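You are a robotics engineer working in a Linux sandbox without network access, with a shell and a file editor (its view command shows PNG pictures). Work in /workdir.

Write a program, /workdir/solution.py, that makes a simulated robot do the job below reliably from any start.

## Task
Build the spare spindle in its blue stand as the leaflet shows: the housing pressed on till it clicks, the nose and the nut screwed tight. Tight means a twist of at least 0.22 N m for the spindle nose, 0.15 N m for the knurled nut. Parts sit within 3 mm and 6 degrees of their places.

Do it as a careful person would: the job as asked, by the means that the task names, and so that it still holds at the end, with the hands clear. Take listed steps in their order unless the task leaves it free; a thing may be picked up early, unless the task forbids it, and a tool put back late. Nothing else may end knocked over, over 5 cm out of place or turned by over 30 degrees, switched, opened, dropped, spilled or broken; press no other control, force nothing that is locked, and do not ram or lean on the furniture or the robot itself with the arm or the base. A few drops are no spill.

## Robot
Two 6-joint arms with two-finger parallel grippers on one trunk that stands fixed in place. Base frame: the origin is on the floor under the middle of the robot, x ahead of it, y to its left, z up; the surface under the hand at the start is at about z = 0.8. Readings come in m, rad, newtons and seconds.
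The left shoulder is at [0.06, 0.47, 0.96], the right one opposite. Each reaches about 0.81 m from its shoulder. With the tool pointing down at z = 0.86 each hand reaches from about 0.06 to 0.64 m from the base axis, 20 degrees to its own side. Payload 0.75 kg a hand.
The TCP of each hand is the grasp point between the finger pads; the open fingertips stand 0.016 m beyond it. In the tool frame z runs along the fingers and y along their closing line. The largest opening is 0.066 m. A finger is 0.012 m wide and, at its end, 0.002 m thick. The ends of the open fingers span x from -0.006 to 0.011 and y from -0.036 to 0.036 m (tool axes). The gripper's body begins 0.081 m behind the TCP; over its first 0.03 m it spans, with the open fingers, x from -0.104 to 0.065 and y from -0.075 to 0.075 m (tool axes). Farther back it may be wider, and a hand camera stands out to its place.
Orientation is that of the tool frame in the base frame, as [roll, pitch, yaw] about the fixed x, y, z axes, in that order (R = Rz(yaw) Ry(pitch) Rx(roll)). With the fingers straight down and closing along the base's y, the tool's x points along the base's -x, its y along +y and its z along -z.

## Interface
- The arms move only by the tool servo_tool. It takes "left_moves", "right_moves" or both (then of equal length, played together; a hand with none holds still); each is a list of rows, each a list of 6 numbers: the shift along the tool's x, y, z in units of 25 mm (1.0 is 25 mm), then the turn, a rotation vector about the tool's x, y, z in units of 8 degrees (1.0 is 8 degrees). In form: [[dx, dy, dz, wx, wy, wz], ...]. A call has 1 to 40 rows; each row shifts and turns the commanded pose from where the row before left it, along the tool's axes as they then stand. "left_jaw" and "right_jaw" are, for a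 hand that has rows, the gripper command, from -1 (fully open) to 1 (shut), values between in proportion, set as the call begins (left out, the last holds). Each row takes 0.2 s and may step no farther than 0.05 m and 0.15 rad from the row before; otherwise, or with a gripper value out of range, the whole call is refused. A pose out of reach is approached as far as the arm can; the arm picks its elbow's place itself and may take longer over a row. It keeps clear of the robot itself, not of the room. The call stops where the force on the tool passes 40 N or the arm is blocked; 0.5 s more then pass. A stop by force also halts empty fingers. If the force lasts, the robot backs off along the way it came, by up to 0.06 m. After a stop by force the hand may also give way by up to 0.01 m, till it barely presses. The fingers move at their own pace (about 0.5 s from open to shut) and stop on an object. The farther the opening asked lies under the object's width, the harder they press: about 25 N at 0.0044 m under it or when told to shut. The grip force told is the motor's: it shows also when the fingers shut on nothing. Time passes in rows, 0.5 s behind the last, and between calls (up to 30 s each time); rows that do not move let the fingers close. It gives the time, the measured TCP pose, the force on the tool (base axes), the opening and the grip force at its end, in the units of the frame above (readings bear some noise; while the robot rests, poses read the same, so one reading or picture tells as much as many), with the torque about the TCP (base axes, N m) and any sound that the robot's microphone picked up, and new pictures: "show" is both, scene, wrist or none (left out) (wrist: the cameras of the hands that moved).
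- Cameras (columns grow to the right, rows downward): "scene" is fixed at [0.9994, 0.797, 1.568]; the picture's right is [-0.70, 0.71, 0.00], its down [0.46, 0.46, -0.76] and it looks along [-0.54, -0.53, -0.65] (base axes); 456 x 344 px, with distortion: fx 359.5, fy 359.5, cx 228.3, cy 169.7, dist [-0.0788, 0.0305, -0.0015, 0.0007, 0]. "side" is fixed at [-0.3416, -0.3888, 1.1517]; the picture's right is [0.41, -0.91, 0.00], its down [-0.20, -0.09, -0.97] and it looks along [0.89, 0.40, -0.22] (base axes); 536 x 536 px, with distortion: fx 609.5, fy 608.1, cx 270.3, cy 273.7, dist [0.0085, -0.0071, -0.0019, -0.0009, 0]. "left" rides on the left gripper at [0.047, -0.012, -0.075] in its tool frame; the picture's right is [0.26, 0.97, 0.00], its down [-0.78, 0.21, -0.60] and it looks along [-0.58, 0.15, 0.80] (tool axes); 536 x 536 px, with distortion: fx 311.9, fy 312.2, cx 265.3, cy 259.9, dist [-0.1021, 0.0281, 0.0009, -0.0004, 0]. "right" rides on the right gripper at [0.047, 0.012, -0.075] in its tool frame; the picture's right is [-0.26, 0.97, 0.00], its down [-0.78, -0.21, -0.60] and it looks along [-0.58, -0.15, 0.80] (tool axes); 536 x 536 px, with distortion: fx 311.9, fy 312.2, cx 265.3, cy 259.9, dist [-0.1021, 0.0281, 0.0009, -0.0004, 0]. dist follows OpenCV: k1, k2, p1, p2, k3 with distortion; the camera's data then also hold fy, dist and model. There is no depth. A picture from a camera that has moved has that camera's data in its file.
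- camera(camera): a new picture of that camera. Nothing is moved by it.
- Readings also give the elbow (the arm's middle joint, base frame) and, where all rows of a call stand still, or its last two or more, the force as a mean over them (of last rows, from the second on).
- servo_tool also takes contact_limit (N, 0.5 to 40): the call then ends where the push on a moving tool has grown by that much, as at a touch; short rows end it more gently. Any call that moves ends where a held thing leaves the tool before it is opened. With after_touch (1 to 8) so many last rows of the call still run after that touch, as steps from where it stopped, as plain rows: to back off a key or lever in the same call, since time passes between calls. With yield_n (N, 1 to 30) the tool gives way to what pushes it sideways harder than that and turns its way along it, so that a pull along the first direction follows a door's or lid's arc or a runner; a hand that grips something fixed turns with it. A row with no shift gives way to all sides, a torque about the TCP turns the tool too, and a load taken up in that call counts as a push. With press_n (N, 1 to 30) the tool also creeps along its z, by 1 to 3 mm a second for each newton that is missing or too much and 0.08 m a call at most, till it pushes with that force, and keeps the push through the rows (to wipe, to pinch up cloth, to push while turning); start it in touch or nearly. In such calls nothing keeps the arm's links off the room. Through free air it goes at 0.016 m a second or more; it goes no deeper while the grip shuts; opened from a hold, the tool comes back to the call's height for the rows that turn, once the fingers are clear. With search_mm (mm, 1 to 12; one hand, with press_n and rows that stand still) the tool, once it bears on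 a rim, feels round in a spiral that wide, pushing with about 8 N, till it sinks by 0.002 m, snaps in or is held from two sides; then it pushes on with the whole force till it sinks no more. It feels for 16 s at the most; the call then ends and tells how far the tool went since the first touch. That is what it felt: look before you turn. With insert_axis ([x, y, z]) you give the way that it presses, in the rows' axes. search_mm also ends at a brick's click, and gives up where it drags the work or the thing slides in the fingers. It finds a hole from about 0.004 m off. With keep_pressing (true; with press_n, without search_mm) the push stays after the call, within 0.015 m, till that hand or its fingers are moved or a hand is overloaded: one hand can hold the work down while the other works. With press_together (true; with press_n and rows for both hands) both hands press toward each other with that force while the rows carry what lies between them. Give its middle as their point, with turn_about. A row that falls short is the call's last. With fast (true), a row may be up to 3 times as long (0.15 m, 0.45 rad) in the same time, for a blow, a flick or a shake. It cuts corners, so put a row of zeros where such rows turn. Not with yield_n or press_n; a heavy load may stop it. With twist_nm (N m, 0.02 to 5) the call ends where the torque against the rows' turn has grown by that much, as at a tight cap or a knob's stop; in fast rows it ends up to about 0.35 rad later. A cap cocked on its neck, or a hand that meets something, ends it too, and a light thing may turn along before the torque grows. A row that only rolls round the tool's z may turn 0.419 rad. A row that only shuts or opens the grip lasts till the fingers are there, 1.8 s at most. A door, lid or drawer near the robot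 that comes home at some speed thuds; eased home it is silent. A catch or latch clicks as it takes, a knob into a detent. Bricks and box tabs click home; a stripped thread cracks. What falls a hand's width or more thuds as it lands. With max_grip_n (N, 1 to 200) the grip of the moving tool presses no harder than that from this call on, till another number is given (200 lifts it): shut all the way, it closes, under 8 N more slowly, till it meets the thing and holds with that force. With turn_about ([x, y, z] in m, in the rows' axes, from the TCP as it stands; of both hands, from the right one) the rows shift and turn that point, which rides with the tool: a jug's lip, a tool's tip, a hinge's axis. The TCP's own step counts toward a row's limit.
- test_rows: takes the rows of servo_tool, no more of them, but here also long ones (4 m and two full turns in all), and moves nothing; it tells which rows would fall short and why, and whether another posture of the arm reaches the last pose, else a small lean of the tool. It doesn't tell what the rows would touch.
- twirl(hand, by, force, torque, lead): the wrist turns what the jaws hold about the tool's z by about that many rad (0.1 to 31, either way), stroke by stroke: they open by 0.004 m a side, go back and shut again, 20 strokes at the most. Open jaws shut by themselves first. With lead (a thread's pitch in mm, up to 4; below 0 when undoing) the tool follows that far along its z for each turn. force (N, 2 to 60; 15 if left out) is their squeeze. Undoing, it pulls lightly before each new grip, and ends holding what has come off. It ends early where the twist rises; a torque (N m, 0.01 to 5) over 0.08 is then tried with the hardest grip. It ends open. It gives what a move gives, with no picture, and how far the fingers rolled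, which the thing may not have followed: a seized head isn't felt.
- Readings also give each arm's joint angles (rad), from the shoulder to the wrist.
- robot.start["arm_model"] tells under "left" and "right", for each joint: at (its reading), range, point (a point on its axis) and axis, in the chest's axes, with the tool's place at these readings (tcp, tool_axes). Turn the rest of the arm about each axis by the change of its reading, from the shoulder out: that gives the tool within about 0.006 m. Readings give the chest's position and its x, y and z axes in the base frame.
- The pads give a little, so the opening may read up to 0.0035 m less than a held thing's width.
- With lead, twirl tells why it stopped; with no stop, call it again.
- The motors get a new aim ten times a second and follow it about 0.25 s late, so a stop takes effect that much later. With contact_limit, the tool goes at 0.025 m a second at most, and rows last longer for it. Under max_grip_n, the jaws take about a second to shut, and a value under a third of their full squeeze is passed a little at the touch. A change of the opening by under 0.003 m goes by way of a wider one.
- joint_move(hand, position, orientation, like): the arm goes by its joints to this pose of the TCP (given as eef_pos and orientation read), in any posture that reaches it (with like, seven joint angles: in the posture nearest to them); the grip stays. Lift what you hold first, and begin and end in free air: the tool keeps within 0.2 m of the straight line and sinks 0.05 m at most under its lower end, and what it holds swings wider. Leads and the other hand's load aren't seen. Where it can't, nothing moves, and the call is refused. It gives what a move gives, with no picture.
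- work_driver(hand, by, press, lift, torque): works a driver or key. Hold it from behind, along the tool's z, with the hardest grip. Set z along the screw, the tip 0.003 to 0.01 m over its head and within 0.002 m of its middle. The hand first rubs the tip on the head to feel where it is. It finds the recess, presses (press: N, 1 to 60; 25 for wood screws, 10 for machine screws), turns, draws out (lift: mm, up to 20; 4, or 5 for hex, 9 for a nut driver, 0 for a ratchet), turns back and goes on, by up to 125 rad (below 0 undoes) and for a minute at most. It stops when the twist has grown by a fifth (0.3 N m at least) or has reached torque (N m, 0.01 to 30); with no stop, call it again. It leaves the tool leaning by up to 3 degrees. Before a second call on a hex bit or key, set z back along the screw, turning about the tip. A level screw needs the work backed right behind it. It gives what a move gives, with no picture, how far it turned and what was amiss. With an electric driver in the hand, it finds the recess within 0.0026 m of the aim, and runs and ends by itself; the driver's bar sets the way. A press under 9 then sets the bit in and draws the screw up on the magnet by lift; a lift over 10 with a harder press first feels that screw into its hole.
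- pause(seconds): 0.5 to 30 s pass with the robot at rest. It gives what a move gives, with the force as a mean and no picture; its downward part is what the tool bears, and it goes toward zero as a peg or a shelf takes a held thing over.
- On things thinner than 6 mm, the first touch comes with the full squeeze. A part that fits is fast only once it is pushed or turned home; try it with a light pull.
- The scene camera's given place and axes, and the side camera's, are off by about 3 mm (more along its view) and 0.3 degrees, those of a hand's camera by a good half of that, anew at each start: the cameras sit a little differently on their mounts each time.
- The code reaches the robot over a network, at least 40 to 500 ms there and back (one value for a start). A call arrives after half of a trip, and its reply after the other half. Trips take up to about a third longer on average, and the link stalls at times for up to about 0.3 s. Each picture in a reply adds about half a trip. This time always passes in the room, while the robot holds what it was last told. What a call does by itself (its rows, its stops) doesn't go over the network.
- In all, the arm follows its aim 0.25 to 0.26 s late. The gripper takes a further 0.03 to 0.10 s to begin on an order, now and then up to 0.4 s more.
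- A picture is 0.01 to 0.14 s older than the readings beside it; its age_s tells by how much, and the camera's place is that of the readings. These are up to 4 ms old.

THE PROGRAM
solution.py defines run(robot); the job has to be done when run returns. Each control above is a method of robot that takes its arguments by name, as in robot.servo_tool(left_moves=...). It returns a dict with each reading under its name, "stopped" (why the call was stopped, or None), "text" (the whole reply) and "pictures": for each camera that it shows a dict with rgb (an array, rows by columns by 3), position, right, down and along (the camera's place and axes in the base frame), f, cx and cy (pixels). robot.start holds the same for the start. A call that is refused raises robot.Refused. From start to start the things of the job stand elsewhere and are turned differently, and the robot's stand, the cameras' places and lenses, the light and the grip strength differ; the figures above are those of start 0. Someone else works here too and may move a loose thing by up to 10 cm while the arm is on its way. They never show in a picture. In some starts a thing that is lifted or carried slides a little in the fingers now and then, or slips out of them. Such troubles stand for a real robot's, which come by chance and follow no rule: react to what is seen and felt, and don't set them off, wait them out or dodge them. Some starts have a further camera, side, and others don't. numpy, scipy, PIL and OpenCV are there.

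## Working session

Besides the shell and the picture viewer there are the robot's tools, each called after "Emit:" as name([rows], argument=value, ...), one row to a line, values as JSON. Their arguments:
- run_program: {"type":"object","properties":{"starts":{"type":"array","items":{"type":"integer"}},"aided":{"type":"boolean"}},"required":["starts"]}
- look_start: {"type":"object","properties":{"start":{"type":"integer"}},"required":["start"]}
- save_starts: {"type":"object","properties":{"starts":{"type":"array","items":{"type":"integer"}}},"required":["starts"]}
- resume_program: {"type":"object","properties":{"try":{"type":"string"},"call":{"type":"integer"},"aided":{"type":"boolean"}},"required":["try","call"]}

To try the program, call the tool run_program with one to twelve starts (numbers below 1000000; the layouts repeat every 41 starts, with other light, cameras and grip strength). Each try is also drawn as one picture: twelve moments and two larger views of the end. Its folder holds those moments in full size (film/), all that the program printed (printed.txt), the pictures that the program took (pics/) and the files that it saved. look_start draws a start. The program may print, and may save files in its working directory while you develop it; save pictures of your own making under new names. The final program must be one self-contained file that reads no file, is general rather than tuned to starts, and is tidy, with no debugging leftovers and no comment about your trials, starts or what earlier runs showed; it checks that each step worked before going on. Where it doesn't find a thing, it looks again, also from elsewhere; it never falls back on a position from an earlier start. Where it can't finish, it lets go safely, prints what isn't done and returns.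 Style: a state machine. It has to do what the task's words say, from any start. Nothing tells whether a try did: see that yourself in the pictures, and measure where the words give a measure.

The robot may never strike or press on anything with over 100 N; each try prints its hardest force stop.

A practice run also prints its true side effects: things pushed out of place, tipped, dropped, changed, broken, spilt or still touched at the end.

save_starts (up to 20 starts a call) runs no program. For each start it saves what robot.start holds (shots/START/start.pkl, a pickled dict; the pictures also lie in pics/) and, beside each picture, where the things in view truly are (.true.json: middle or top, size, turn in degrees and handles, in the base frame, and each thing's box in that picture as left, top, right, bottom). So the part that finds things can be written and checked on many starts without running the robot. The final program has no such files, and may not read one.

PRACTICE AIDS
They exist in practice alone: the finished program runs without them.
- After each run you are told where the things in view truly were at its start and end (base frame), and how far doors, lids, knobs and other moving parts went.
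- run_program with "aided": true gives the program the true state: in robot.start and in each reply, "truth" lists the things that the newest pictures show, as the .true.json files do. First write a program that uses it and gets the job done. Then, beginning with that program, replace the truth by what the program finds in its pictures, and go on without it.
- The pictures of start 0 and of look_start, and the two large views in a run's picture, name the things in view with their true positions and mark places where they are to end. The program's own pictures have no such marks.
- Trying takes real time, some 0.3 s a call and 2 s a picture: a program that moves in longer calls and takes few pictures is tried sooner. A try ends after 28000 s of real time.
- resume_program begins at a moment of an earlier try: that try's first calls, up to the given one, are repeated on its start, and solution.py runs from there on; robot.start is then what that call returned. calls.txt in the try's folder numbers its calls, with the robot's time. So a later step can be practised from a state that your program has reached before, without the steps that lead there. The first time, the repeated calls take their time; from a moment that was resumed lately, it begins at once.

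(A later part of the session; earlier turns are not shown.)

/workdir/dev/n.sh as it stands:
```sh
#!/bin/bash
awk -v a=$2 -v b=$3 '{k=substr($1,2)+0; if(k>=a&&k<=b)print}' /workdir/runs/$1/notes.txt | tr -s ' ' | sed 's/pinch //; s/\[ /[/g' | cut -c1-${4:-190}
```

```bash
cd /workdir; cat src/60_cell.py; cat src/30_kit.py
```

```text
# ---------------------------------------------------------------- the robot at the bench

AGREED = 0.33        # share of the known edges that a picture has to show for its camera's pose to count
STILL = [0.0] * 6    # a row that does not move


class Trouble(Exception):
    """A step did not work."""


class Cell:
    """Both arms and what is known of the things around them."""

    def __init__(self, robot):
        self.robot = robot
        self.arms = [Arm(side, robot.start) for side in ("left", "right")]
        self.fixtures = fixtures()
        self.parts = {name: Part(name) for name in PROFILES}
        self.furniture = furniture()
        self.dice = np.random.default_rng(0)
        self.latched, self.lost_at = False, None

    def other(self, arm):
        return self.arms[arm is self.arms[0]]

    def known_parts(self):
        return [part for part in self.parts.values() if part.pose is not None]

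    def spindle(self):
        return [part for part in self.parts.values() if part.seated]

    def line_up(self):
        """Puts the seated parts on one axis, through the mean of the places at which the upper ones were seen."""
        middle = np.mean([part.place[:2] for part in self.spindle()[3:]], axis=0)
        for part in self.spindle():
            part.pose = frame(None, np.append(middle, part.level))

    # calls

    def take(self, reply):
        """Takes in a reply. The housing's catch is heard to snap when it takes, and to pop when it lets go."""
        for sound in re.findall("snap|pop", str(reply.get("heard"))):
            self.latched = sound == "snap"
        for arm in self.arms:
            arm.read(reply)
            if arm.held:
                arm.held.pose = arm.tool @ arm.in_hand
        return reply

    def servo(self, rows, **options):
        """Plays rows for one or both arms, with the jaws as last wished."""
        length = max(len(r) for r in rows.values())
        rows = {arm: r + [STILL] * (length - len(r)) for arm, r in rows.items()}
        jaws = {f"{arm.side}_jaw": float(np.clip(1 - 2 * arm.jaw / FULL_OPENING, -1, 1)) for arm in rows}
        for first in range(0, length, 40):
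            moves = {f"{arm.side}_moves": r[first:first + 40] for arm, r in rows.items()}
            reply = self.take(self.robot.servo_tool(**moves, **jaws, **options))
            if "out of reach" in reply["text"]:
                reply = {**reply, "stopped": "a pose was out of reach"}
            if reply["stopped"]:
                for arm in rows:
                    arm.reset_aim()
                break
        for arm in self.arms:
            if arm.held and arm.opening < arm.held.width - min(6 * MM, 0.6 * arm.held.width):
                part, arm.held = arm.held, None
                self.lost_at, part.pose = part.middle, None
                raise Trouble(f"the {part.name} slipped out of the {arm.side} hand")
        return reply

    def follow(self, paths, pace=0.8, push=(0, 0, 0, 0, 0, 0), free=True, **options):
        """Moves arms along paths of joints. `push` is the force and torque that the tool should bring to bear."""
        rows = {arm: arm.rows(path, pace, (np.reshape(push, (2, 3)) @ arm.base[:3, :3]).ravel())
                for arm, path in paths.items()}
        before = {arm: ([arm.q] + list(path))[-2] for arm, path in paths.items()}
        reply = self.servo(rows, **options, **({"fast": True} if pace > 1 else {}))
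        if free and not reply["stopped"]:
            for arm, path in paths.items():
                arm.learn_band(np.median([before[arm], path[-1], arm.q], axis=0) - before[arm])
        return reply

    def line(self, arm, goal, step=10 * MM):
        """Joints along the straight line from the tool's pose to the goal."""
        start = arm.tool
        twist = twist_between(start, goal)
        count = 1 + int(max(np.linalg.norm(twist[:3]) / step, np.linalg.norm(twist[3:]) / 0.2))
        path = [arm.q]
        for share in np.arange(1, count + 1) / count:
            path.append(arm.joints_for(moved(start, twist * share) @ inverse(arm.unexplained), path[-1]))
        return path[1:]

    def slide(self, arm, goal, **options):
        return self.follow({arm: self.line(arm, goal)}, **options)

    def nudge(self, arm, point, to, turn=(0, 0, 0), free=True, **options):
        """Moves a point of the tool to a place nearby."""
        before, aim = arm.q, arm.nudged(point, to - apply(arm.tool, point), turn)
        reply = self.servo({arm: arm.rows_to(aim, 5 * MM)}, **options)
        if free and not reply["stopped"]:
            arm.learn_band(arm.q - before)
        return reply

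    def press(self, arm, force, **options):
        """Makes the fingertips push down with that force, beyond the joints' friction."""
        (low, high), lead = arm.band(arm.q), -force * arm.jacobian(arm.q, PINCH)[2] / STIFFNESS
        lead += (low + high + np.clip(lead / 2e-3, -1, 1) * (high - low)) / 2
        return self.servo({arm: arm.rows_to(arm.forward(arm.q + lead))}, **options)

    def relax(self, arm, **options):
        """Sets the command to the middle of the dead bands, where the arm neither presses nor creeps."""
        return self.press(arm, 0, **options)

    def come_down(self, arm, tool):
        """Travels to a pose by way of a point above it, so that the joints arrive turning as on the way down."""
        goal, cloud = arm.joints_for(tool), self.cloud(arm)
        if goal is None:
            raise Trouble(f"the {arm.side} arm cannot reach so far")
        points = [goal - share * np.array([0, 0.06, 0.03, 0, -0.09, 0]) for share in (1, 0.7, 0.4)]
        self.travel(arm, max(points, key=lambda q: min(self.clearance(arm, q, cloud), 3 * MM)))
        self.drive(arm, [goal], pace=0.3)

    def set_jaw(self, arm, opening, rows=3, **options):
        arm.jaw = opening
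        return self.servo({arm: [STILL] * rows}, **options)

    # looking

    def pictures(self, *arms):
        return self.servo({arm: [STILL] for arm in arms}, show="wrist")["pictures"]

    def views(self, *arms):
        pictures = self.pictures(*arms)
        return {arm: arm.view(pictures[arm.side]) for arm in arms}

    def hiders(self, arm):
        other = self.other(arm)
        return [BOARD] + self.fixtures[3:] + self.known_parts() + hand_hulls(other.tool, other.opening)

    def measure(self, views, things=(), widths=(3, 2, 1.3, 0.9, 0.7)):
        """Fits the cameras to the fixtures, and those of the things that are in doubt to the pictures."""
        support = fit(list(views.values()), self.fixtures + list(things), [self.hiders(arm) for arm in views], widths)
        for arm, view in views.items():
            counts, shares = np.array([value for (seen, _), value in support.items() if seen is view]).T
            view.agreement = counts @ shares / (counts.sum() + 10)
            if view.agreement > AGREED:
                arm.learn(view)
        for arm in self.arms:
            if arm.held in things:
                arm.in_hand = inverse(arm.tool) @ arm.held.pose
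        note("measure", views, things, support)
        return support

    def calibrate(self, views, things=()):
        """Like `measure`, for cameras that may be some degrees off."""
        for arm, view in views.items():
            unsure = np.sqrt(np.diag(view.doubt)[3:].max())
            if unsure > 0.4 * DEG:
                span = min(9 * DEG, 3 * unsure)
                turn_onto_edges(view, self.fixtures + list(things), arm.tool[:3, 3], span, span / 8)
        return self.measure(views, things, (7, 5, 4, 3, 2, 1.3, 0.9, 0.7))

    # keeping clear

    def cloud(self, arm, leaving_out=(), other_at=None):
        """Points (x, y, z, radius) of all that the arm has to keep clear of, the other arm as it is or at a posture."""
        other = self.other(arm)
        things = [t for t in self.fixtures[3:] + self.known_parts() if t is not arm.held and t not in leaving_out]
        points = np.vstack([apply(thing.pose, thing.shape.cloud) for thing in things])
        return np.vstack([np.column_stack([points, np.zeros(len(points))]),
                          other.cloud(other.q if other_at is None else other_at, other.opening)])

    def clearance(self, arm, q, cloud, opening=None, carrying=True):
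        """How far the hand, the forearm and what is held keep from the cloud, the board and the table."""
        tool = arm.tool_at(q)
        near = cloud[np.linalg.norm(cloud[:, :3] - apply(tool, UP * -0.08), axis=1) - cloud[:, 3] < 0.2]
        gaps = [0.05]
        for hull in hand_hulls(tool, opening or max(arm.opening, arm.jaw)):
            margin = 0 if hull.name == "finger" else 3 * MM
            gaps.append(height_over_bench(apply(hull.pose, hull.shape.corners)) - margin)
            if len(near):
                gaps.append((hull.shape.distance(apply(inverse(hull.pose), near[:, :3])) - near[:, 3]).min() - margin)
        if carrying and arm.held:
            shape, pose = arm.held.shape, tool @ arm.in_hand
            gaps.append(height_over_bench(apply(pose, shape.cloud)))
            if len(near):
                local = apply(inverse(pose), near[:, :3]) - shape.middle
                gap = np.maximum(np.hypot(local[:, 0], local[:, 1]) - shape.radius, abs(local[:, 2]) - shape.middle[2])
                gaps.append((gap - near[:, 3]).min())
        high = cloud[cloud[:, 2] + cloud[:, 3] > 0.05]
        spheres = arm.spheres(q)
        forearm = spheres[:6]
        gaps += [(hull.distance(spheres[:, :3]) - spheres[:, 3]).min() for hull in self.furniture]
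        gaps.append((np.linalg.norm(high[:, None, :3] - forearm[:, :3], axis=2) - high[:, 3:] - forearm[:, 3]).min())
        return min(gaps)

    def route(self, arm, goal, margin, rounds):
        """The shortest clear path of joints to the goal, through a growing net of postures; None if there is none."""
        cloud, ends = self.cloud(arm), np.array([arm.q, goal])
        gaps, heights = np.array([(self.clearance(arm, q, cloud), arm.tool_at(q)[2, 3]) for q in ends]).T
        lengths = np.array([0.55, 0.55, 0.45, 0.15, 0.2, 0.08])

        def clear(q):
            away = np.linalg.norm((q - ends) * lengths, axis=1)
            return (arm.tool_at(q)[2, 3] > min(0.11, *(heights - 5 * MM + 0.2 * away))
                    and self.clearance(arm, q, cloud) > min(margin, *(gaps - MM + margin * away / 0.1)))

        def passable(a, b):
            count = int(np.abs(b - a) @ lengths / 0.02) + 1
            return all(clear(a + (b - a) * k / count) for k in sorted(range(1, count), key=lambda k: -(k & -k)))

        nodes, verdicts = [*ends, arm.parked], {}
        fresh = [end + by * np.array([0, -1, 0.15, 0, 0.85 * np.cos(end[3]), 0])
                 for end in ends for by in (0.12, 0.3, 0.6)]
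        fresh += [np.array([waist, -0.5, 1.6, *end[3:]])
                  for end in ends if abs(end[3]) > 1 for waist in (end[0], arm.parked[0])]
        fresh += [arm.nearest(pose, end, 0.05) for end in ends for by in (0.04, 0.1)
                  for pose in (backed_off(arm.forward(end), by), shifted(arm.forward(end), UP * by))]
        for _ in range(rounds):
            nodes += [q for q in np.clip(fresh, LOWEST, HIGHEST) if clear(q)]
            while True:
                costs = cdist(nodes * lengths, nodes * lengths) + 0.05
                for pair, verdict in verdicts.items():
                    costs[pair] = costs[pair] * verdict
                (distances, before), way = dijkstra(costs, indices=0, return_predecessors=True), [1]
                while way[0] > 0:
                    way.insert(0, before[way[0]])
                if way[0] < 0:
                    break
                for a, b in zip(way, way[1:]):
                    if (a, b) not in verdicts:
                        verdicts[a, b] = verdicts[b, a] = passable(nodes[a], nodes[b])
                    if not verdicts[a, b]:
                        break
                else:
                    return [nodes[k] for k in way[1:]]
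            shut_in = np.array(nodes)[min(np.isfinite(distances), np.isinf(distances), key=sum)]
            fresh = [self.dice.choice(shut_in) + self.dice.normal(0, step / lengths)
                     for step in (0.015, 0.03, 0.06) * 7]
        return None

    def way_to(self, arm, goal):
        """A path with as wide a margin as there is room for; None if there is none."""
        return (self.route(arm, goal, 18 * MM, 3) or self.route(arm, goal, 11 * MM, 5)
                or self.route(arm, goal, 5 * MM, 12))

    def drive(self, arm, path, pace=0.8):
        reply = self.follow({arm: [q for corner in path[:-1] for q in (corner, corner)] + path[-1:]}, pace)
        if reply["stopped"]:
            raise Trouble(f"the {arm.side} arm was stopped: {reply['stopped']}")

    def travel(self, arm, goal):
        path = None if goal is None else self.way_to(arm, goal)
        if not path:
            raise Trouble(f"the {arm.side} arm has no clear way")
        self.drive(arm, path)

    def park(self, arm):
        if np.abs(arm.q - arm.parked).max() > 0.1:
            self.travel(arm, arm.parked)

    def fold(self):
        """Parks both arms before anything is known: each hand is drawn in to its shoulder before the waist turns."""
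        tucked = [-1.0, 2.55, 0, 1.15, 0]
        reply = self.follow({arm: [np.array([waist, *tucked]) for waist in np.repeat([arm.q[0], arm.parked[0]], 2)]
                             + [arm.parked] for arm in self.arms})
        if reply["stopped"]:
            raise Trouble(f"the arms were stopped: {reply['stopped']}")


def height_over_bench(points):
    outside = np.maximum(abs(points[:, 0] - 5 * MM) - 130 * MM, abs(points[:, 1]) - 280 * MM)
    return np.minimum(np.maximum(points[:, 2], outside), points[:, 2] - TABLE).min()


def leaning(point, heading, lean, pose=None):
    """The tool with its fingertips on a point of a pose's frame, leaning from that frame's axis, the camera low."""
    turn = about_z(heading) @ about_y(np.pi - lean)
    tool = frame(turn, point - turn @ PINCH)
    return tool if pose is None else pose @ tool
# ---------------------------------------------------------------- the kit

MAT_LEVEL = 0.81    # over the floor, roughly
TABLE, TABLE_EDGE = -10 * MM, -168 * MM
MAT_COLOUR = np.array([0.88, 1.0, 1.14])
STAND_TOP = 33 * MM
BOARD = Thing("board", box((-125, 135), (-280, 280), (-10, -2)), frame())

# The parts in the order of the leaflet, each with its profile of (radius, height) in mm.
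PROFILES = {
    "rear cover": [(5.1, 0), (25, 0), (26, 0.9), (26, 19), (21.8, 19), (21.8, 24.8), (20.6, 26), (14.2, 26),
                   (13.2, 24.9), (13.2, 20), (5.1, 20)],
    "small bearing": [(5.3, 0), (7.2, 0), (10.9, 0), (12.7, 0), (12.7, 12), (10.9, 12), (7.2, 12), (5.3, 12)],
    "rotor": [(0, 0), (4.8, 0), (4.8, 28), (7.7, 28), (7.7, 33), (14.5, 33), (14.5, 39.3), (14.5, 71.4), (14.5, 77.7),
              (12.3, 80), (9.9, 80), (9.9, 88), (7.2, 88), (7.2, 146.3), (7.2, 154.8), (5.3, 156), (5.3, 140),
              (0, 140)],
    "motor housing": [(22, 0), (26.1, 0), (26.1, 10.2), (26.1, 26.2), (26.1, 65), (23.8, 65), (23.8, 73.8), (23, 75),
                      (20.3, 75), (20.3, 60), (16, 60), (16, 10), (22, 10)],
    "cooling fan": [(8, 0), (19, 0), (19, 10), (17.4, 10), (10.6, 10), (8.3, 10)],
    "large bearing": [(8, 0), (9.7, 0), (14, 0), (15.7, 0), (15.7, 13), (14, 13), (9.7, 13), (8, 13)],
    "spindle nose": [(24.5, 0), (27.6, 0), (27.6, 18.9), (20.1, 36), (8, 36), (8, 32), (24.5, 14)],
    "dust ring": [(7.7, 0), (14.1, 0), (14.1, 9), (8.5, 9), (7.7, 7.9)],
    "brass collet": [(3.2, 0), (3.9, 0), (5.2, 9.7), (5.9, 9.7), (5.9, 18), (3.9, 18), (3.2, 17)],
    "long trimming burr": [(0, 0), (2.3, 0), (2.8, 0.8), (2.8, 28.5), (4, 28.5), (4, 31.4), (3.4, 31.4), (3.4, 50),
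                           (0, 50)],
    "knurled nut": [(7.7, 0), (12.6, 0), (12.6, 18), (10.3, 22.6), (4.5, 22.6), (4.5, 18.5), (7.7, 18.5)],
}

# name: height of the grip on the part, height of its foot when it first meets its seat, and when it is home
PLACES = {
    "rear cover": (13, 33, 25),
    "small bearing": (9.5, 51, 45),
    "rotor": (66, 57, 29),
    "motor housing": (50, 185, 45),
    "cooling fan": (6, 185, 117),
    "large bearing": (8, 185, 127),
    "spindle nose": (11, 185, 110),
    "dust ring": (5.5, 185, 146),
    "brass collet": (15, 185, 175),
    "long trimming burr": (41, 193, 175),
    "knurled nut": (11, 225, 174),
}

# name: colour, the faces of the profile that have it (all, if none are named), and the height at which it shows best
PAINTS = {
    "rear cover": ("dark", (), 14),
    "small bearing": ("red", (1, 5), 12),
    "rotor": ("dark", (6,), 10),
    "motor housing": ("blue", (2,), 14),
    "cooling fan": ("yellow", (), 7),
    "large bearing": ("blue", (1, 5), 13),
    "spindle nose": ("dark", (), 17),
    "dust ring": ("red", (), 6),
    "brass collet": ("yellow", (), 9),
    "long trimming burr": ("dark", (), 3),
    "knurled nut": ("dark", (), 11),
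}

# The holes in the board's two blocks, in which the slender parts are kept.
HOLDERS = {"rotor": [(80, 225, 2)], "long trimming burr": [(90, -220, 0), (20, -220, 0)]}
# The part that each one goes into. All others go over the rotor.
GUIDES = {"rear cover": None, "small bearing": "rear cover", "rotor": "small bearing",
          "long trimming burr": "brass collet"}
# Further heights of the foot at which a bore meets something that fits closely.
NARROWS = {"spindle nose": (153,), "knurled nut": (206.5, 187)}
MASSES = {"rear cover": 0.07, "rotor": 0.24, "motor housing": 0.33, "spindle nose": 0.1}
TWO_FACED = ("small bearing", "cooling fan", "large bearing", "dust ring")

# What is held against a thread, the twists that are asked and aimed at, its length as an angle, and the grip on it.
Thread = collections.namedtuple("Thread", "body asked aim length squeeze")
THREADS = {"spindle nose": Thread("motor housing", 0.22, 0.29, 1400 * DEG, 16),
           "knurled nut": Thread("rotor", 0.15, 0.24, 1520 * DEG, 200)}
THREAD_LENGTH = 4 * MM
# name: the height at which it is held, and how deep between the fingers
HOLDS = {"motor housing": (80 * MM, 8 * MM), "rotor": (165.5 * MM, 2.5 * MM)}


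class Part(Thing):
    """A part of the spindle. It is `sure` once it has been seen closely, and `seated` once it is in its place."""

    def __init__(self, name):
        super().__init__(name, Lathe(PROFILES[name]))
        self.grip, self.entry, self.seat = np.array(PLACES[name]) * MM
        self.width = 2 * self.shape.radius_at(self.grip)
        self.narrows = [self.entry, *np.array(NARROWS.get(name, ())) * MM]
        self.mass = MASSES.get(name, 0.02)
        self.colour, faces, level = PAINTS[name]
        self.painted, self.paint_level = faces or range(len(self.shape.start)), level * MM
        self.landing = self.seat + THREAD_LENGTH * (name in THREADS)
        self.holders = [frame(None, np.array(place) * MM) for place in HOLDERS.get(name, ())]
        self.sure = self.seated = False
        self.turned = 0

    @property
    def level(self):
        """The height at which its foot should stand on the spindle, as far as it has been turned."""
        thread = THREADS.get(self.name)
        return self.landing - THREAD_LENGTH * min(1, self.turned / thread.length) if thread else self.seat


def over_board(x, y, beyond):
    """Which places lie over the board, widened by that much."""
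    return (abs(x - 5 * MM) < 130 * MM + beyond) & (abs(y) < 280 * MM + beyond)


def fixtures():
    """What is fixed to the board."""
    def at(x, y):
        return frame(None, (x * MM, y * MM, 0))
    return [Thing("board", Block(260, 560, -10, -0.5, 0.1), at(5, 0)),
            Thing("mat", Block(254, 554, -1, 0, 0.1), at(5, 0)),
            Thing("label", Block(13, 130, -1, 0.2, 0.1), at(-113, 0)),
            Thing("stand", Stand(), at(0, 0)),
            Thing("rotor block", Block(47, 47, 0, 30, 4.6), at(80, 225)),
            Thing("burr block", Block(103.5, 35, 0, 12, 4.7), at(55, -220))]


def furniture():
    """Room to keep out of around the board: shelf, leaflet, clamp, machine, the robot's own plinth and the like."""
    shelf = [(x, y, z) for x in (-120, 215) for y, z in ((-365, 365), (-365, 325), (-520, 225), (-520, 400))]
    easel = [(x, y, z) for y in (300, 770) for x, z in ((-110, -10), (10, 265), (40, 265), (130, -10))]
    return [Hull(shelf), Hull(easel), box((-175, 700), (-700, -490), (-10, 600)),
            box((170, 400), (-105, -70), (85, 135)), box((270, 400), (-125, -50), (-10, 135)),
            box((320, 650), (-300, 200), (-10, 280)), box((245, 345), (180, 600), (-10, 100)),
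            box((-900, -180), (-900, 900), (-100, 25))]
```

```bash
cd /workdir; cat src/70_skills.py; ls runs | tail -20; ls runs/053_start140/ck | tail -12
```

```text
# ---------------------------------------------------------------- taking and placing

class Grip:
    """A way to take a part: the arm, its heading and lean about the part's axis, and the play between the fingers."""

    def __init__(self, part, arm, heading, lean, play):
        self.part, self.arm, self.lean = part, arm, lean
        self.opening = min(FULL_OPENING, part.width + play)
        self.on_part = backed_off(leaning(UP * part.grip, heading, lean), -2.5 * MM * (abs(part.axis[2]) < 0.5))

    def tool(self, height=0.0):
        """The tool's pose at a height on its way down, which runs in the plane of the fingers."""
        tool = self.part.pose @ self.on_part
        if height:
            way, across = self.arm.slant(self.arm.joints_for(tool), 0), tool[:3, 1]
            tool = shifted(tool, -height * (way - across * (way @ across)))
        return tool

    def gap(self, cell, cloud):
        """How far the hand keeps from the cloud on its way down, up to 3 mm; nought if the arm cannot go that way."""
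        gap = 3 * MM
        for height in (0, 0.02, 0.06):
            q = self.arm.joints_for(self.tool(height))
            gap = min(gap, cell.clearance(self.arm, q, cloud, self.opening)) if self.arm.strain(q) < np.inf else 0
            if gap <= 0:
                break
        return gap


def best_placing(cell, arm, part, in_hand, poses):
    """The cheapest turn about the part's axis at which the arm can hold it in each of the poses: (cost, turn)."""
    cloud, opening, options = cell.cloud(arm, [part], cell.other(arm).parked), part.width + 4 * MM, []
    for turn in np.arange(36) * 10 * DEG:
        tools = [pose @ frame(about_z(turn)) @ inverse(in_hand) for pose in poses]
        joints = [arm.backward(inverse(arm.base) @ tool) for tool in tools]
        options.append((max(arm.strain(q) + arm.toil(q, part.mass) for q in joints), turn, tools))
    for cost, turn, tools in sorted(options, key=price)[:12]:
        joints = [arm.joints_for(tool) for tool in tools] if cost < np.inf else [None]
        if all(arm.strain(q) < np.inf and cell.clearance(arm, q, cloud, opening, False) > 0 for q in joints):
            return cost, turn
    return np.inf, None


def awkwardness(up):
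    """The cost of the hand's lean, from the upward direction in its frame. Best is a fair lean with the camera low."""
    return ((np.arctan2(abs(up[0]), -up[2]) / DEG - 38) / 28) ** 2 + 1.5 * (up[0] > 0.2) + 3 * up[1] ** 2


def onto_spindle(cell, arm, part, in_hand, detour):
    """The cost of bringing a part that is held so onto the spindle, and its turn there.

    There is no turn if it is cheaper to set the part down first, with that cost for the detour.
    """
    poses = [frame(None, UP * z) for z in (part.landing + 2 * MM, part.entry + 30 * MM)]
    cost, turn = best_placing(cell, arm, part, in_hand, poses)
    cost += awkwardness(in_hand[:3, 2])
    by_mat = detour + onto_mat(cell, arm, part, in_hand)[0] if cost > detour else np.inf
    return (by_mat, None) if by_mat < cost else (cost, turn)


def onto_mat(cell, arm, part, in_hand):
    """The cost of setting a part that is held so on a free spot of the mat, and its pose there.

    The spot should also suit the arm that is nearer to the spindle. The part should stand upright, unless it is
    slender; else it should lie with its top toward that arm.
    """
    heir = min(cell.arms, key=lambda other: other.distance(np.zeros(3)) - 0.05 * (other is arm))
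    spots = np.mgrid[-0.09:0.1:0.015, -0.25:0.26:0.015, 0:1].reshape(3, -1).T
    room = cdist(spots[:, :2], cell.cloud(arm, [part], cell.other(arm).parked)[:, :2]).min(1) - part.shape.reach
    far = np.maximum(np.maximum(arm.distance(spots) - 0.04, heir.distance(spots)), 0.54)
    unhandy = np.linalg.norm(spots - (-0.05, 0.13 * heir.sign, 0), axis=1)
    spots = spots[np.argsort(4 * far + unhandy - 10 * np.minimum(room, 0.04))]
    for cost, veer in enumerate((None, 0, 45, -45, 90, -90, 135, -135, 180)):
        for spot in spots[:12:4] if cost or not part.holders else ():
            pose = frame(None, spot)
            if cost:
                turn = about_z(heir.heading(spot) + veer * DEG) @ about_y(-np.pi / 2)
                pose = frame(turn, spot + UP * part.shape.radius - turn @ part.shape.middle)
            strain, turn = best_placing(cell, arm, part, in_hand, [pose, shifted(pose, UP * 0.06)])
            if turn is not None:
                return 0.5 * (cost + strain), pose @ frame(about_z(turn))
    return np.inf, None


def plan_grip(cell, part, detour):
    """The cheapest grip with which one arm can take the part and bring it on; None if there is none."""
    options, onward, faces = [], {}, [part.pose]
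    if part.name in TWO_FACED and part.axis[2] < 0.5:
        faces.append(part.pose @ frame(about_y(np.pi), 2 * part.shape.middle))
    leans = np.concatenate([np.arange(20, 160, 7.5), -np.arange(20, 160, 7.5)]) * DEG
    for face, heading, lean in itertools.product(faces, np.arange(0, 360, 10) * DEG, leans):
        tool = face @ leaning(UP * part.grip, heading, lean)
        for arm in cell.arms if tool[2, 2] < -0.3 else ():
            joints = [arm.backward(inverse(arm.base) @ shifted(tool, UP * z)) for z in (0, 0.06)]
            strain = max(arm.strain(q) for q in joints) + 2.5 * arm.toil(joints[0], part.mass)
            options.append((strain + awkwardness(tool[2, :3]), arm, face, heading, lean))
    clouds = {arm: cell.cloud(arm, [part], cell.other(arm).parked) + (0, 0, 0, MM) for arm in cell.arms}
    least, best, best_face = np.inf, None, part.pose
    for cost, arm, part.pose, heading, lean in sorted(options, key=price):
        for play, risk in ((14 * MM, 0), (9 * MM, 1), (5 * MM, 3)):
            if cost + risk + onward.get((arm, lean), 0) < least:
                grip = Grip(part, arm, heading, lean, play)
                gap = grip.gap(cell, clouds[arm])
                if gap > 0:
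                    if (arm, lean) not in onward:
                        onward[arm, lean] = onto_spindle(cell, arm, part, inverse(grip.on_part), detour)[0]
                    total = cost + risk + onward[arm, lean] + 2 * (1 - gap / (3 * MM))
                    if total < least:
                        least, best, best_face = total, grip, part.pose
    part.pose = best_face
    note("plan", part.name, round(least, 2), *([best.arm.side, round(best.lean / DEG), round(best.opening * 1e3)] if best else []))
    return best


def hemmed_in(cell, part):
    """Tells if there will be no grip on the part any more, once those before it stand on the spindle."""
    if np.hypot(*part.middle[:2]) > 0.14:
        return False
    order = list(cell.parts.values())
    poses = {earlier: earlier.pose for earlier in order[:order.index(part)]}
    for earlier in poses:
        earlier.pose = frame(None, UP * earlier.seat)
    grip = plan_grip(cell, part, 4)
    for earlier, pose in poses.items():
        earlier.pose = pose
    return grip is None or grip.opening < min(FULL_OPENING, part.width + 9 * MM)


def take(cell, grip):
    """Comes down on the part and shuts the fingers. Tells if the part was still there, and is held."""
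    arm, part = grip.arm, grip.part

    def step(height, turn=(0, 0, 0)):
        cell.nudge(arm, PINCH, apply(grip.tool(height), PINCH), turn)
        note("step", height * 1e3, (apply(arm.tool, PINCH) - apply(grip.tool(height), PINCH)) * 1e3, arm.force)

    arm.jaw = grip.opening
    over = min(apply(part.pose, part.shape.cloud)[:, 2].max() - apply(grip.tool(), PINCH)[2], 25 * MM)
    cell.come_down(arm, grip.tool(over + 28 * MM))
    if not examine(cell, [arm], part, resting_doubt(part.pose, 2 * MM, 3 * DEG)):
        return False
    step(over + 12 * MM, twist_between(arm.tool, grip.tool())[3:])
    step(min(over + 3 * MM, 12 * MM))
    if not examine(cell, [arm], part, resting_doubt(part.pose, MM, 2 * DEG)):
        return False
    step(3 * MM)
    step(0.3 * MM)
    cell.set_jaw(arm, 0, max_grip_n=200)
    note("gripped", arm)
    if not -3.2 * MM < arm.opening - part.width < 2 * MM:
        return False
    arm.held, arm.in_hand, part.turned = part, inverse(arm.tool) @ part.pose, 0
    return True


def rise(cell, arm, by):
    cell.slide(arm, shifted(arm.tool, UP * by), pace=0.3)


def let_go(cell, arm, opening):
    """Opens the fingers without pressing, and draws them back and up."""
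    cell.relax(arm)
    arm.held = None
    cell.set_jaw(arm, min(opening, FULL_OPENING))
    away, cloud = -unit(arm.tool[:3, 2] * (1, 1, 0)), cell.cloud(arm)
    paths = [cell.line(arm, shifted(arm.tool, (back * away + up * UP) * MM))
             for back, up in ((50, 45), (50, 15), (20, 45), (0, 45))]
    cell.follow({arm: max(paths, key=lambda path: min(cell.clearance(arm, path[-1], cloud), 3 * MM))}, pace=0.4)


def draw_back(cell, arm, opening, by):
    """Opens the fingers without pressing, and draws them straight back."""
    cell.relax(arm)
    cell.set_jaw(arm, min(opening, FULL_OPENING), max_grip_n=200)
    cell.slide(arm, backed_off(arm.tool, by), pace=0.4)


def free_hands(cell):
    """Opens and draws back each hand that carries nothing but is shut or close to something, the upper one first."""
    for arm in sorted(cell.arms, key=lambda arm: -arm.tool[2, 3]):
        if not arm.held and (arm.jaw == 0 or cell.clearance(arm, arm.q, cell.cloud(arm)) < 8 * MM):
            draw_back(cell, arm, max(arm.jaw, arm.opening + 14 * MM), 45 * MM)


def guide_of(cell, part):
    return cell.parts.get(GUIDES.get(part.name, "rotor"))


def centre_line(cell, part, z):
    """The point at that height of the line along which a part goes in."""
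    guide = guide_of(cell, part)
    if guide is None:
        return UP * z
    if guide.name == "rotor":
        return guide.place + guide.axis * (z - guide.place[2]) / guide.axis[2]
    return np.append(guide.middle[:2], z)


def on_spindle(part):
    return np.hypot(*part.place[:2]) < 15 * MM and part.place[2] < part.entry + 12 * MM


def astray(cell, part, way, by, tilt):
    """Tells if the part tilts, or is off the way that leads to the mouth of its seat."""
    miss = part.place - centre_line(cell, part, part.entry)
    return np.linalg.norm(miss + way * miss[2]) > by or angle_between(part.axis, UP) > tilt


def glide_in(cell, arm, eyes, way):
    """Brings the held part's foot down onto the mouth of its seat. Tells if the pictures showed it there."""
    part = arm.held

    def goal(height):
        return centre_line(cell, part, part.entry) - way * height * MM

    def step(height):
        height = min(height, max((part.place[2] - part.entry) / MM, 3.5 if height > 5 else 0.3))
        cell.nudge(arm, arm.in_hand[:3, 3], goal(height), cross(part.axis, UP) * (height > 3.5))
        note("glide", round(height, 1), (part.place - goal(height)) * 1e3, part.axis[:2] / DEG)

    step(14)
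    for _ in range(3):
        step(7.5)
        seen = examine(cell, eyes, part, spread(0.8 * MM, 1.2 * DEG), guide_of(cell, part))
        if seen and not astray(cell, part, way, 3 * MM, 2.5 * DEG):
            break
    else:
        return False
    for height in (3.5, 1.5, 0.3):
        step(height)
    return True


def lower(cell, arm, lightly):
    """Lowers the held part along its line in short steps, if lightly only to just over its seat. Tells if it bears."""
    part, free_force, stalled = arm.held, arm.force[2], 0
    line, floor = functools.partial(centre_line, cell, part), part.landing + 2 * MM * lightly
    for _ in range(45):
        z, before = part.place[2], arm.q
        if lightly and z < floor + 1.2 * MM:
            return False
        ahead = max([floor] + [height for height in part.narrows if height < z + 4 * MM])
        step = 2 * MM if stalled else np.clip((z - ahead) / 1.5, 2 * MM, 10 * MM)
        gain = 0.5 * (z > floor + 2 * MM and not stalled)
        cell.nudge(arm, arm.in_hand[:3, 3], part.place + (line(z - step) - part.place) * (gain, gain, 1),
                   gain * cross(part.axis, UP), free=False)
        stalled = 0 if z - part.place[2] > 0.5 * step else stalled + 1
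        note("lower", (part.place - line(part.place[2]))[:2] * 1e3, round(part.place[2] * 1e3, 1), part.axis[:2] / DEG, arm.force, cell.latched)
        if not stalled:
            arm.learn_band(arm.q - before)
        elif stalled > 6 or arm.force[2] - free_force > 2.5 and stalled >= 3 - (z < floor + 3 * MM) - lightly:
            break
    cell.relax(arm)
    return True


def draw_off(cell, arm):
    """Draws the held part off the spindle again, along its line."""
    part = arm.held
    for _ in range(20):
        if part.place[2] < part.entry + 20 * MM:
            cell.nudge(arm, arm.in_hand[:3, 3], centre_line(cell, part, part.place[2] + 12 * MM), free=False)


def feel_in(cell, arm, press):
    """Lets the robot feel round for the way in, where a part has come to bear on a rim."""
    down = [float(v) for v in -arm.tool[2, :3]]
    cell.servo({arm: [STILL] * 3}, press_n=press, search_mm=3, insert_axis=down)
    note("feel", arm.held.place * 1e3, cell.latched)
    arm.reset_aim()
    cell.relax(arm)


def press_till_click(cell, arm):
    """Presses the housing, which that hand grips, till its catch has taken. Tells if it has."""
    for force in (3, 5, 7, 10, 14, 18):
        if not cell.latched:
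            cell.press(arm, force)
            note("press", arm, force, cell.latched)
            if cell.latched or force > 5:
                cell.relax(arm)
    return cell.latched


def find_on_spindle(cell, eyes, part, height):
    """Fits a part on the spindle, at the height where it belongs or else higher up. Tells if it was seen."""
    for z in dict.fromkeys([height, part.seat, *np.arange(part.landing, part.entry + 4 * MM, 7 * MM)]) if eyes else ():
        part.pose = frame(None, centre_line(cell, part, z))
        if examine(cell, eyes, part, spread([MM, MM, 1.5 * MM], 1.5 * DEG), clearly=True):
            return True
    part.pose = None
    return False


def put_down(cell, arm):
    """Sets the held part down on the mat."""
    part = arm.held
    pose = onto_mat(cell, arm, part, arm.in_hand)[1]
    if pose is None:
        raise Trouble(f"the {part.name} cannot be set down")
    cell.come_down(arm, shifted(pose, UP * 20 * MM) @ inverse(arm.in_hand))
    examine(cell, [arm], part, spread(1.5 * MM, 3 * DEG))
    for height in (10 * MM, 4 * MM, MM, -MM):
        turn = cross(part.axis, pose[:3, 2]) * (height > MM)
        cell.nudge(arm, arm.in_hand[:3, 3], pose[:3, 3] + UP * height, turn, free=height > 0)
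    cell.relax(arm)
    arm.held = None
    cell.set_jaw(arm, min(part.width + 12 * MM, FULL_OPENING))
    rise(cell, arm, 60 * MM)
049_start133
049_start136
049_start44
050_start106
051_start126
051_start144
051_start147
051_start174
052_start124
052_start143
052_start157
052_start177
053_start140
053_start141
053_start145
053_start148
053_start153
053_start154
053_start156
053_start161
655_1844.1_CHECK.pkl
655_1844.1_RECOVER.pkl
655_1844.1_SCREW.pkl
658_1850.1_GIVE_UP.pkl
658_1850.1_SCREW.pkl
74_245.2_LIFT.pkl
76_250.5_ALIGN.pkl
86_276.7_INSERT.pkl
92_285.0_RELEASE.pkl
95_295.0_CHECK.pkl
96_296.2_GRIP.pkl
96_296.2_PLAN.pkl
```

```bash
cd /workdir; ls runs/053_start140/ck | sort -n | tail -16; dev/n.sh 053_start140 612 660 260
```

```text
611_1725.5_RELEASE.pkl
614_1735.0_CHECK.pkl
615_1736.2_SCREW.pkl
640_1803.7_RECOVER.pkl
646_1816.6_CHECK.pkl
649_1831.9_CHECK.pkl
649_1831.9_RECOVER.pkl
649_1831.9_SCREW.pkl
652_1838.2_CHECK.pkl
652_1838.2_RECOVER.pkl
652_1838.2_SCREW.pkl
655_1844.1_CHECK.pkl
655_1844.1_RECOVER.pkl
655_1844.1_SCREW.pkl
658_1850.1_GIVE_UP.pkl
658_1850.1_SCREW.pkl
[614] == CHECK knurled nut t=1735 real=2071 cpu=194
[615] #126 find_on_spindle<check [-0.5 -0.2 178. ] tilt [-1.2 0.5] stand:23/0.67 nut:130/0.76 stand:12/0.56 nut:97/0.72 l:0.72,0.3mm r:0.60,0.2mm
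[615] == SCREW knurled nut t=1736 real=2074 cpu=194
[615] screwing left 46.0 3.120122716014576 -86.87987728398542 [-0.03 1. 0. ]
[618] #127 look_at_spindle<take<screw housing:12/0.28 r:0.67,1.1mm
[620] #128 look_at_spindle<take<screw housing:11/0.20 r:0.64,0.4mm
[621] hold right open 48.1 [-1.7 1.7 157.8] F [-6.3 -4.6 1.5]
[622] hold right open 48.1 [-1. 8. 172.6] F [-2.2 -2. -1.4]
[623] gap right open 23.2 [-0.9 8.5 173.9] F [-2.7 -3.1 0. ]
[626] gap right open 18.2 [-2.2 4.1 166.4] F [5.3 3.7 -1.8]
[627] hold right open 18.1 [-2.6 0.1 160.5] F [1.8 2.3 4.5]
[628] hold right open 18.4 [-2. 1.2 160.4] F [-6.8 -6.6 6.7]
[630] hold right open 14.0 [-1.7 1.8 160.3] F [-1.6 -1.5 1.1]
[632] #129 look_at_spindle<reach<screw stand:16/0.01 housing:13/0.69 l:0.66,2.8mm
[634] #130 look_at_spindle<reach<screw housing:2/0.85 l:0.65,0.7mm
[635] there left open 41.0 [0. 0.8 186.2] F [-5.3 4.3 -1.3]
[637] regrip left open 23.0 [-3.6 -1.2 180.9] F [-4.7 7.6 -0.8] False
[638] turn left open 22.7 [-0.5 2.6 180.5] F [-7.6 1.4 0.9] -84 0.24 False 0.014 [-1.3 0.8 160.5] False
[640] regrip left open 0.1 [-9. -7.2 172.5] F [-8.3 4.7 -3.7] False
[640] PRINT SCREW: a hand lost its grip while the knurled nut was turned
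[640] == RECOVER knurled nut t=1804 real=2196 cpu=199
[646] == CHECK knurled nut t=1817 real=2221 cpu=200
[649] #131 find_on_spindle<check [0.4 -0.5 178.2] tilt [-1.2 -0.4] stand:37/0.64 nut:105/0.71 stand:73/0.67 nut:106/0.70 l:0.70,0.9mm r:0.66,0.6mm
[649] == SCREW knurled nut t=1832 real=2232 cpu=201
[649] PRINT SCREW: the hands have no room to turn the knurled nut
[649] == RECOVER knurled nut t=1832 real=2233 cpu=201
[649] == CHECK knurled nut t=1832 real=2233 cpu=201
[652] #132 find_on_spindle<check [0.3 -0.5 178. ] tilt [-1. -0.4] stand:42/0.68 nut:107/0.73 stand:66/0.68 nut:108/0.69 l:0.71,0.3mm r:0.65,0.3mm
[652] == SCREW knurled nut t=1838 real=2239 cpu=202
[652] PRINT SCREW: the hands have no room to turn the knurled nut
[652] == RECOVER knurled nut t=1838 real=2240 cpu=203
[652] == CHECK knurled nut t=1838 real=2240 cpu=203
[655] #133 find_on_spindle<check [0.5 -0.7 177.8] tilt [-0.8 -0.5] stand:43/0.69 nut:107/0.73 stand:36/0.67 nut:106/0.71 l:0.71,0.2mm r:0.65,0.2mm
[655] == SCREW knurled nut t=1844 real=2246 cpu=204
[655] PRINT SCREW: the hands have no room to turn the knurled nut
[655] == RECOVER knurled nut t=1844 real=2247 cpu=205
[655] == CHECK knurled nut t=1844 real=2247 cpu=205
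[658] #134 find_on_spindle<check [0.2 -0.6 178.1] tilt [-1.1 -0.2] stand:55/0.71 nut:100/0.75 stand:68/0.71 nut:108/0.70 l:0.71,0.1mm r:0.64,0.3mm
[658] == SCREW knurled nut t=1850 real=2252 cpu=206
[658] == GIVE_UP knurled nut t=1850 real=2252 cpu=206
```

```bash
cd /workdir; cat dev/full.py; cat dev/replay.py; cat dev/t78.py; cat dev/calls.py
```

```text
"""runs the job with notes, pictures and checkpoints"""
import sys; sys.path.insert(0,'/workdir/dev')
from devtools import *
import glob, traceback
class Full:
    def __init__(s,robot):
        s.robot=Log(robot); s.robot.last=robot.start; s.f=open('notes.txt','w'); s.k=0; s.name=os.path.basename(os.getcwd()); s.start=int(s.name.split('start')[1].split('_')[0]); s.n0=0
        spindle.note=s.note; os.makedirs('my',exist_ok=True); os.makedirs('ck',exist_ok=True); s.t0=time.time(); s.fits=open('fits.pkl','wb'); s.job=None
    def p(s,*a): print(f'[{s.robot.n+s.n0}]',*a,file=s.f,flush=True)
    def note(s,what,*a):
        c=s.job.cell
        if what=='measure':
            views,things,support=a; s.k+=1; fr=sys._getframe(2); names=[]
            while fr and (fr.f_code.co_name!='step' or 'state' not in fr.f_locals): names.append(fr.f_code.co_name); fr=fr.f_back
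            who='<'.join(n for n in names if n not in('calibrate','examine','look') and n[0]!='<')
            part=things[0] if things else None
            if things:
                shown=list(things)
                cv2.imwrite(f'my/{s.k:03d}_{names[-1]}.jpg',np.hstack([crop(v,shown,c.hiders(arm),(things[-1] if 'screw' in names else part).middle,134,2,spacing=6) for arm,v in views.items()]))
            pickle.dump(dict(n=s.robot.n,k=s.k,who=who,things=[t.name for t in things],views={a_.side:(v.pose,v.doubt,v.agreement,np.packbits(v.mask),a_.tool,a_.opening) for a_,v in views.items()},poses={t.name:t.pose for t in c.known_parts()}),s.fits); s.fits.flush()
            sh=' '.join(f'{t.name.split()[-1]}:{n}/{w:.2f}' for (v,t),(n,w) in support.items() if n and (t in things[:2] or t.name=='stand'))
            cam=' '.join(f'{arm.side[0]}:{v.agreement:.2f},{np.linalg.norm(twist_between(v.expected,v.pose)[:3])*1e3:.1f}mm' for arm,v in views.items())
            x=''
            if part and 'screw' not in names:
                x=f'{(part.place*1e3).round(1)} tilt {(part.axis[:2]*57.3).round(1)}'
                for arm in c.arms:
                    if arm.held is part: G=arm.in_hand; x+=f' inhand {((apply(G,UP*part.grip)-PINCH)*1e3).round(1)} lean {np.degrees(np.arctan2(-G[0,2],-G[2,2])):.0f}'
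                if len(things)>1: x+=f' guide {(things[1].place*1e3).round(1)} {(things[1].axis[:2]*57.3).round(1)}'
            s.p(f'#{s.k}',who,x,sh,cam)
        elif what=='state':
            j=s.job; t=s.robot.last['time_s']
            s.p('==',a[0],j.part.name if j.to_do else '',f't={t:.0f} real={time.time()-s.t0:.0f} cpu={time.process_time():.0f}')
            r=c.robot; c.robot=None; ov,vw=j.overviews,j.views; j.overviews,j.views=[],[]; j.visits[State[a[0]]]-=1
            pickle.dump((j,a[0],s.robot.n+s.n0),open(f'ck/{s.robot.n+s.n0}_{t:.1f}_{a[0]}.pkl','wb')); c.robot=r; j.overviews,j.views=ov,vw; j.visits[State[a[0]]]+=1
        elif a and isinstance(a[0],Arm):
            arm=a[0]; s.p(what,arm.side,f'open {arm.opening*1e3:.1f}','pinch',(apply(arm.tool,PINCH)*1e3).round(1),'F',arm.force,*a[1:],*[f"{x['name'][-5:]} y{x['yaw']:.0f} z{x['foot_top_z'][0]*1e3-810:.0f}" for x in s.robot.last.get('truth') or [] if what=='turn' and x['name'] in('rotor','knurled nut','dust ring')])
        else: s.p(what,*[x.round(1) if isinstance(x,np.ndarray) and what!='screwing' else x for x in a])
def run(robot):
    d=Full(robot)
    cfg=eval(open('/workdir/dev/cfg.txt').read()) if os.path.exists('/workdir/dev/cfg.txt') else {}
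    if robot.start['time_s']>0.5:
        job,name,d.n0=pickle.load(open(cfg['resume'],'rb')); job.cell.robot=d.robot; state=State[name]; job.cell.furniture=furniture(); job.__dict__.setdefault('twists',{})
        print('resumed',name,[np.abs(Arm(a.side,robot.start).q-a.q).max().round(4) for a in job.cell.arms]); job.cell.take(robot.start)
        for n,p in job.cell.parts.items(): p.__dict__.update({k:v for k,v in Part(n).__dict__.items() if k not in('pose','doubt','sure','seated')})
    else: job,state=Job(d.robot),State.WAKE
    d.job=job; spindle.print=lambda *a:(d.p('PRINT',*a),print(*a) if 'in place' not in a[0] else 0)
    try:
        if 'exp' in cfg: exec(open(cfg['exp']).read(),{**vars(spindle),'job':job,'cell':job.cell,'d':d}); state=State[cfg.get('then','DONE')]
        while state is not State.DONE:
            state=job.step(state)
            if job.to_do and (job.part.name==cfg.get('stop') or time.time()-d.t0>cfg.get('limit',6000)): break
    except Exception: traceback.print_exc(limit=-4,file=sys.stdout); d.p(traceback.format_exc())
    print('left:',len(job.to_do),'sim',round(d.robot.last['time_s']),'real',round(time.time()-d.t0),'calls',d.robot.n)
from devtools import *
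import glob
class Replay:
    class Refused(Exception): pass
    def __init__(s,L,n,hook=None): s.L={e['n']:e for e in L}; s.n=n; s.hook=hook; s.last=s.L[n]['r']; s.start=L[0]['r']
    def servo_tool(s,**kw):
        s.n+=1; e=s.L[s.n]
        dev=max([np.abs(np.array(kw[k])-np.array(e['kw'][k])).max() if k in e['kw'] and len(kw[k])==len(e['kw'][k]) else 99 for k in kw if '_moves' in k])
        if s.hook: s.hook(s.n,kw,dev)
        s.last=e['r']; return e['r']
def open_ck(run,n,state,hook=None):
    j,name,n0=pickle.load(open(sorted(glob.glob(f'/workdir/runs/{run}/ck/{n}_*_{state}.pkl'))[0],'rb'))
    j.cell.robot=Replay(load(f'/workdir/runs/{run}/log.pkl'),n,hook)
    return j
from devtools import *
run,a,b,side=sys.argv[1],int(sys.argv[2]),int(sys.argv[3]),sys.argv[4]
L=load(f'/workdir/runs/{run}/log.pkl',False)
for e in L[a:b+1]:
    r=e['r']; print(e['n'],r['time_s'],len(e['kw'].get(side+'_moves',[])),np.round(r[side+'_eef_pos'],3),np.round(r[side+'_joint angles'],2),'w',r[side+'_gripper_width'],'g',r[side+'_grip_force'],'F',r[side+'_force'],r.get('heard'),r['stopped'])
from devtools import *
def show(run,a,b):
    L=load(f'/workdir/runs/{run}/log.pkl',False); T=start_truth(int(run.split('start')[1])); S=np.r_[T['spindle build stand']['centre'][:2],0.81]
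    for e in L[a:b+1]:
        r,kw=e['r'],e['kw']; o=f"{e['n']} {r['time_s']:.1f} "
        for h in('left','right'):
            if h+'_moves' in kw: o+=f"{h[0]}{len(kw[h+'_moves'])}r j{kw.get(h+'_jaw',9):.2f} "
        o+=' '.join(f'{k}={v}' for k,v in kw.items() if '_moves' not in k and '_jaw' not in k and k!='show')
        for h in('left','right'):
            p=(np.array(r[h+'_eef_pos'])-S)*1e3
            if np.hypot(*p[:2])<200: o+=f" |{h[0]} {p.round().astype(int)} w{r[h+'_gripper_width']*1e3:.1f} g{r[h+'_grip_force']:.0f} F{np.round(r[h+'_force']).astype(int)} Tz{r[h+'_torque'][2]:.2f}"
        print(o,r.get('heard',''),(r['stopped'] or '')[:70])
if __name__=='__main__': show(sys.argv[1],int(sys.argv[2]),int(sys.argv[3]))
```

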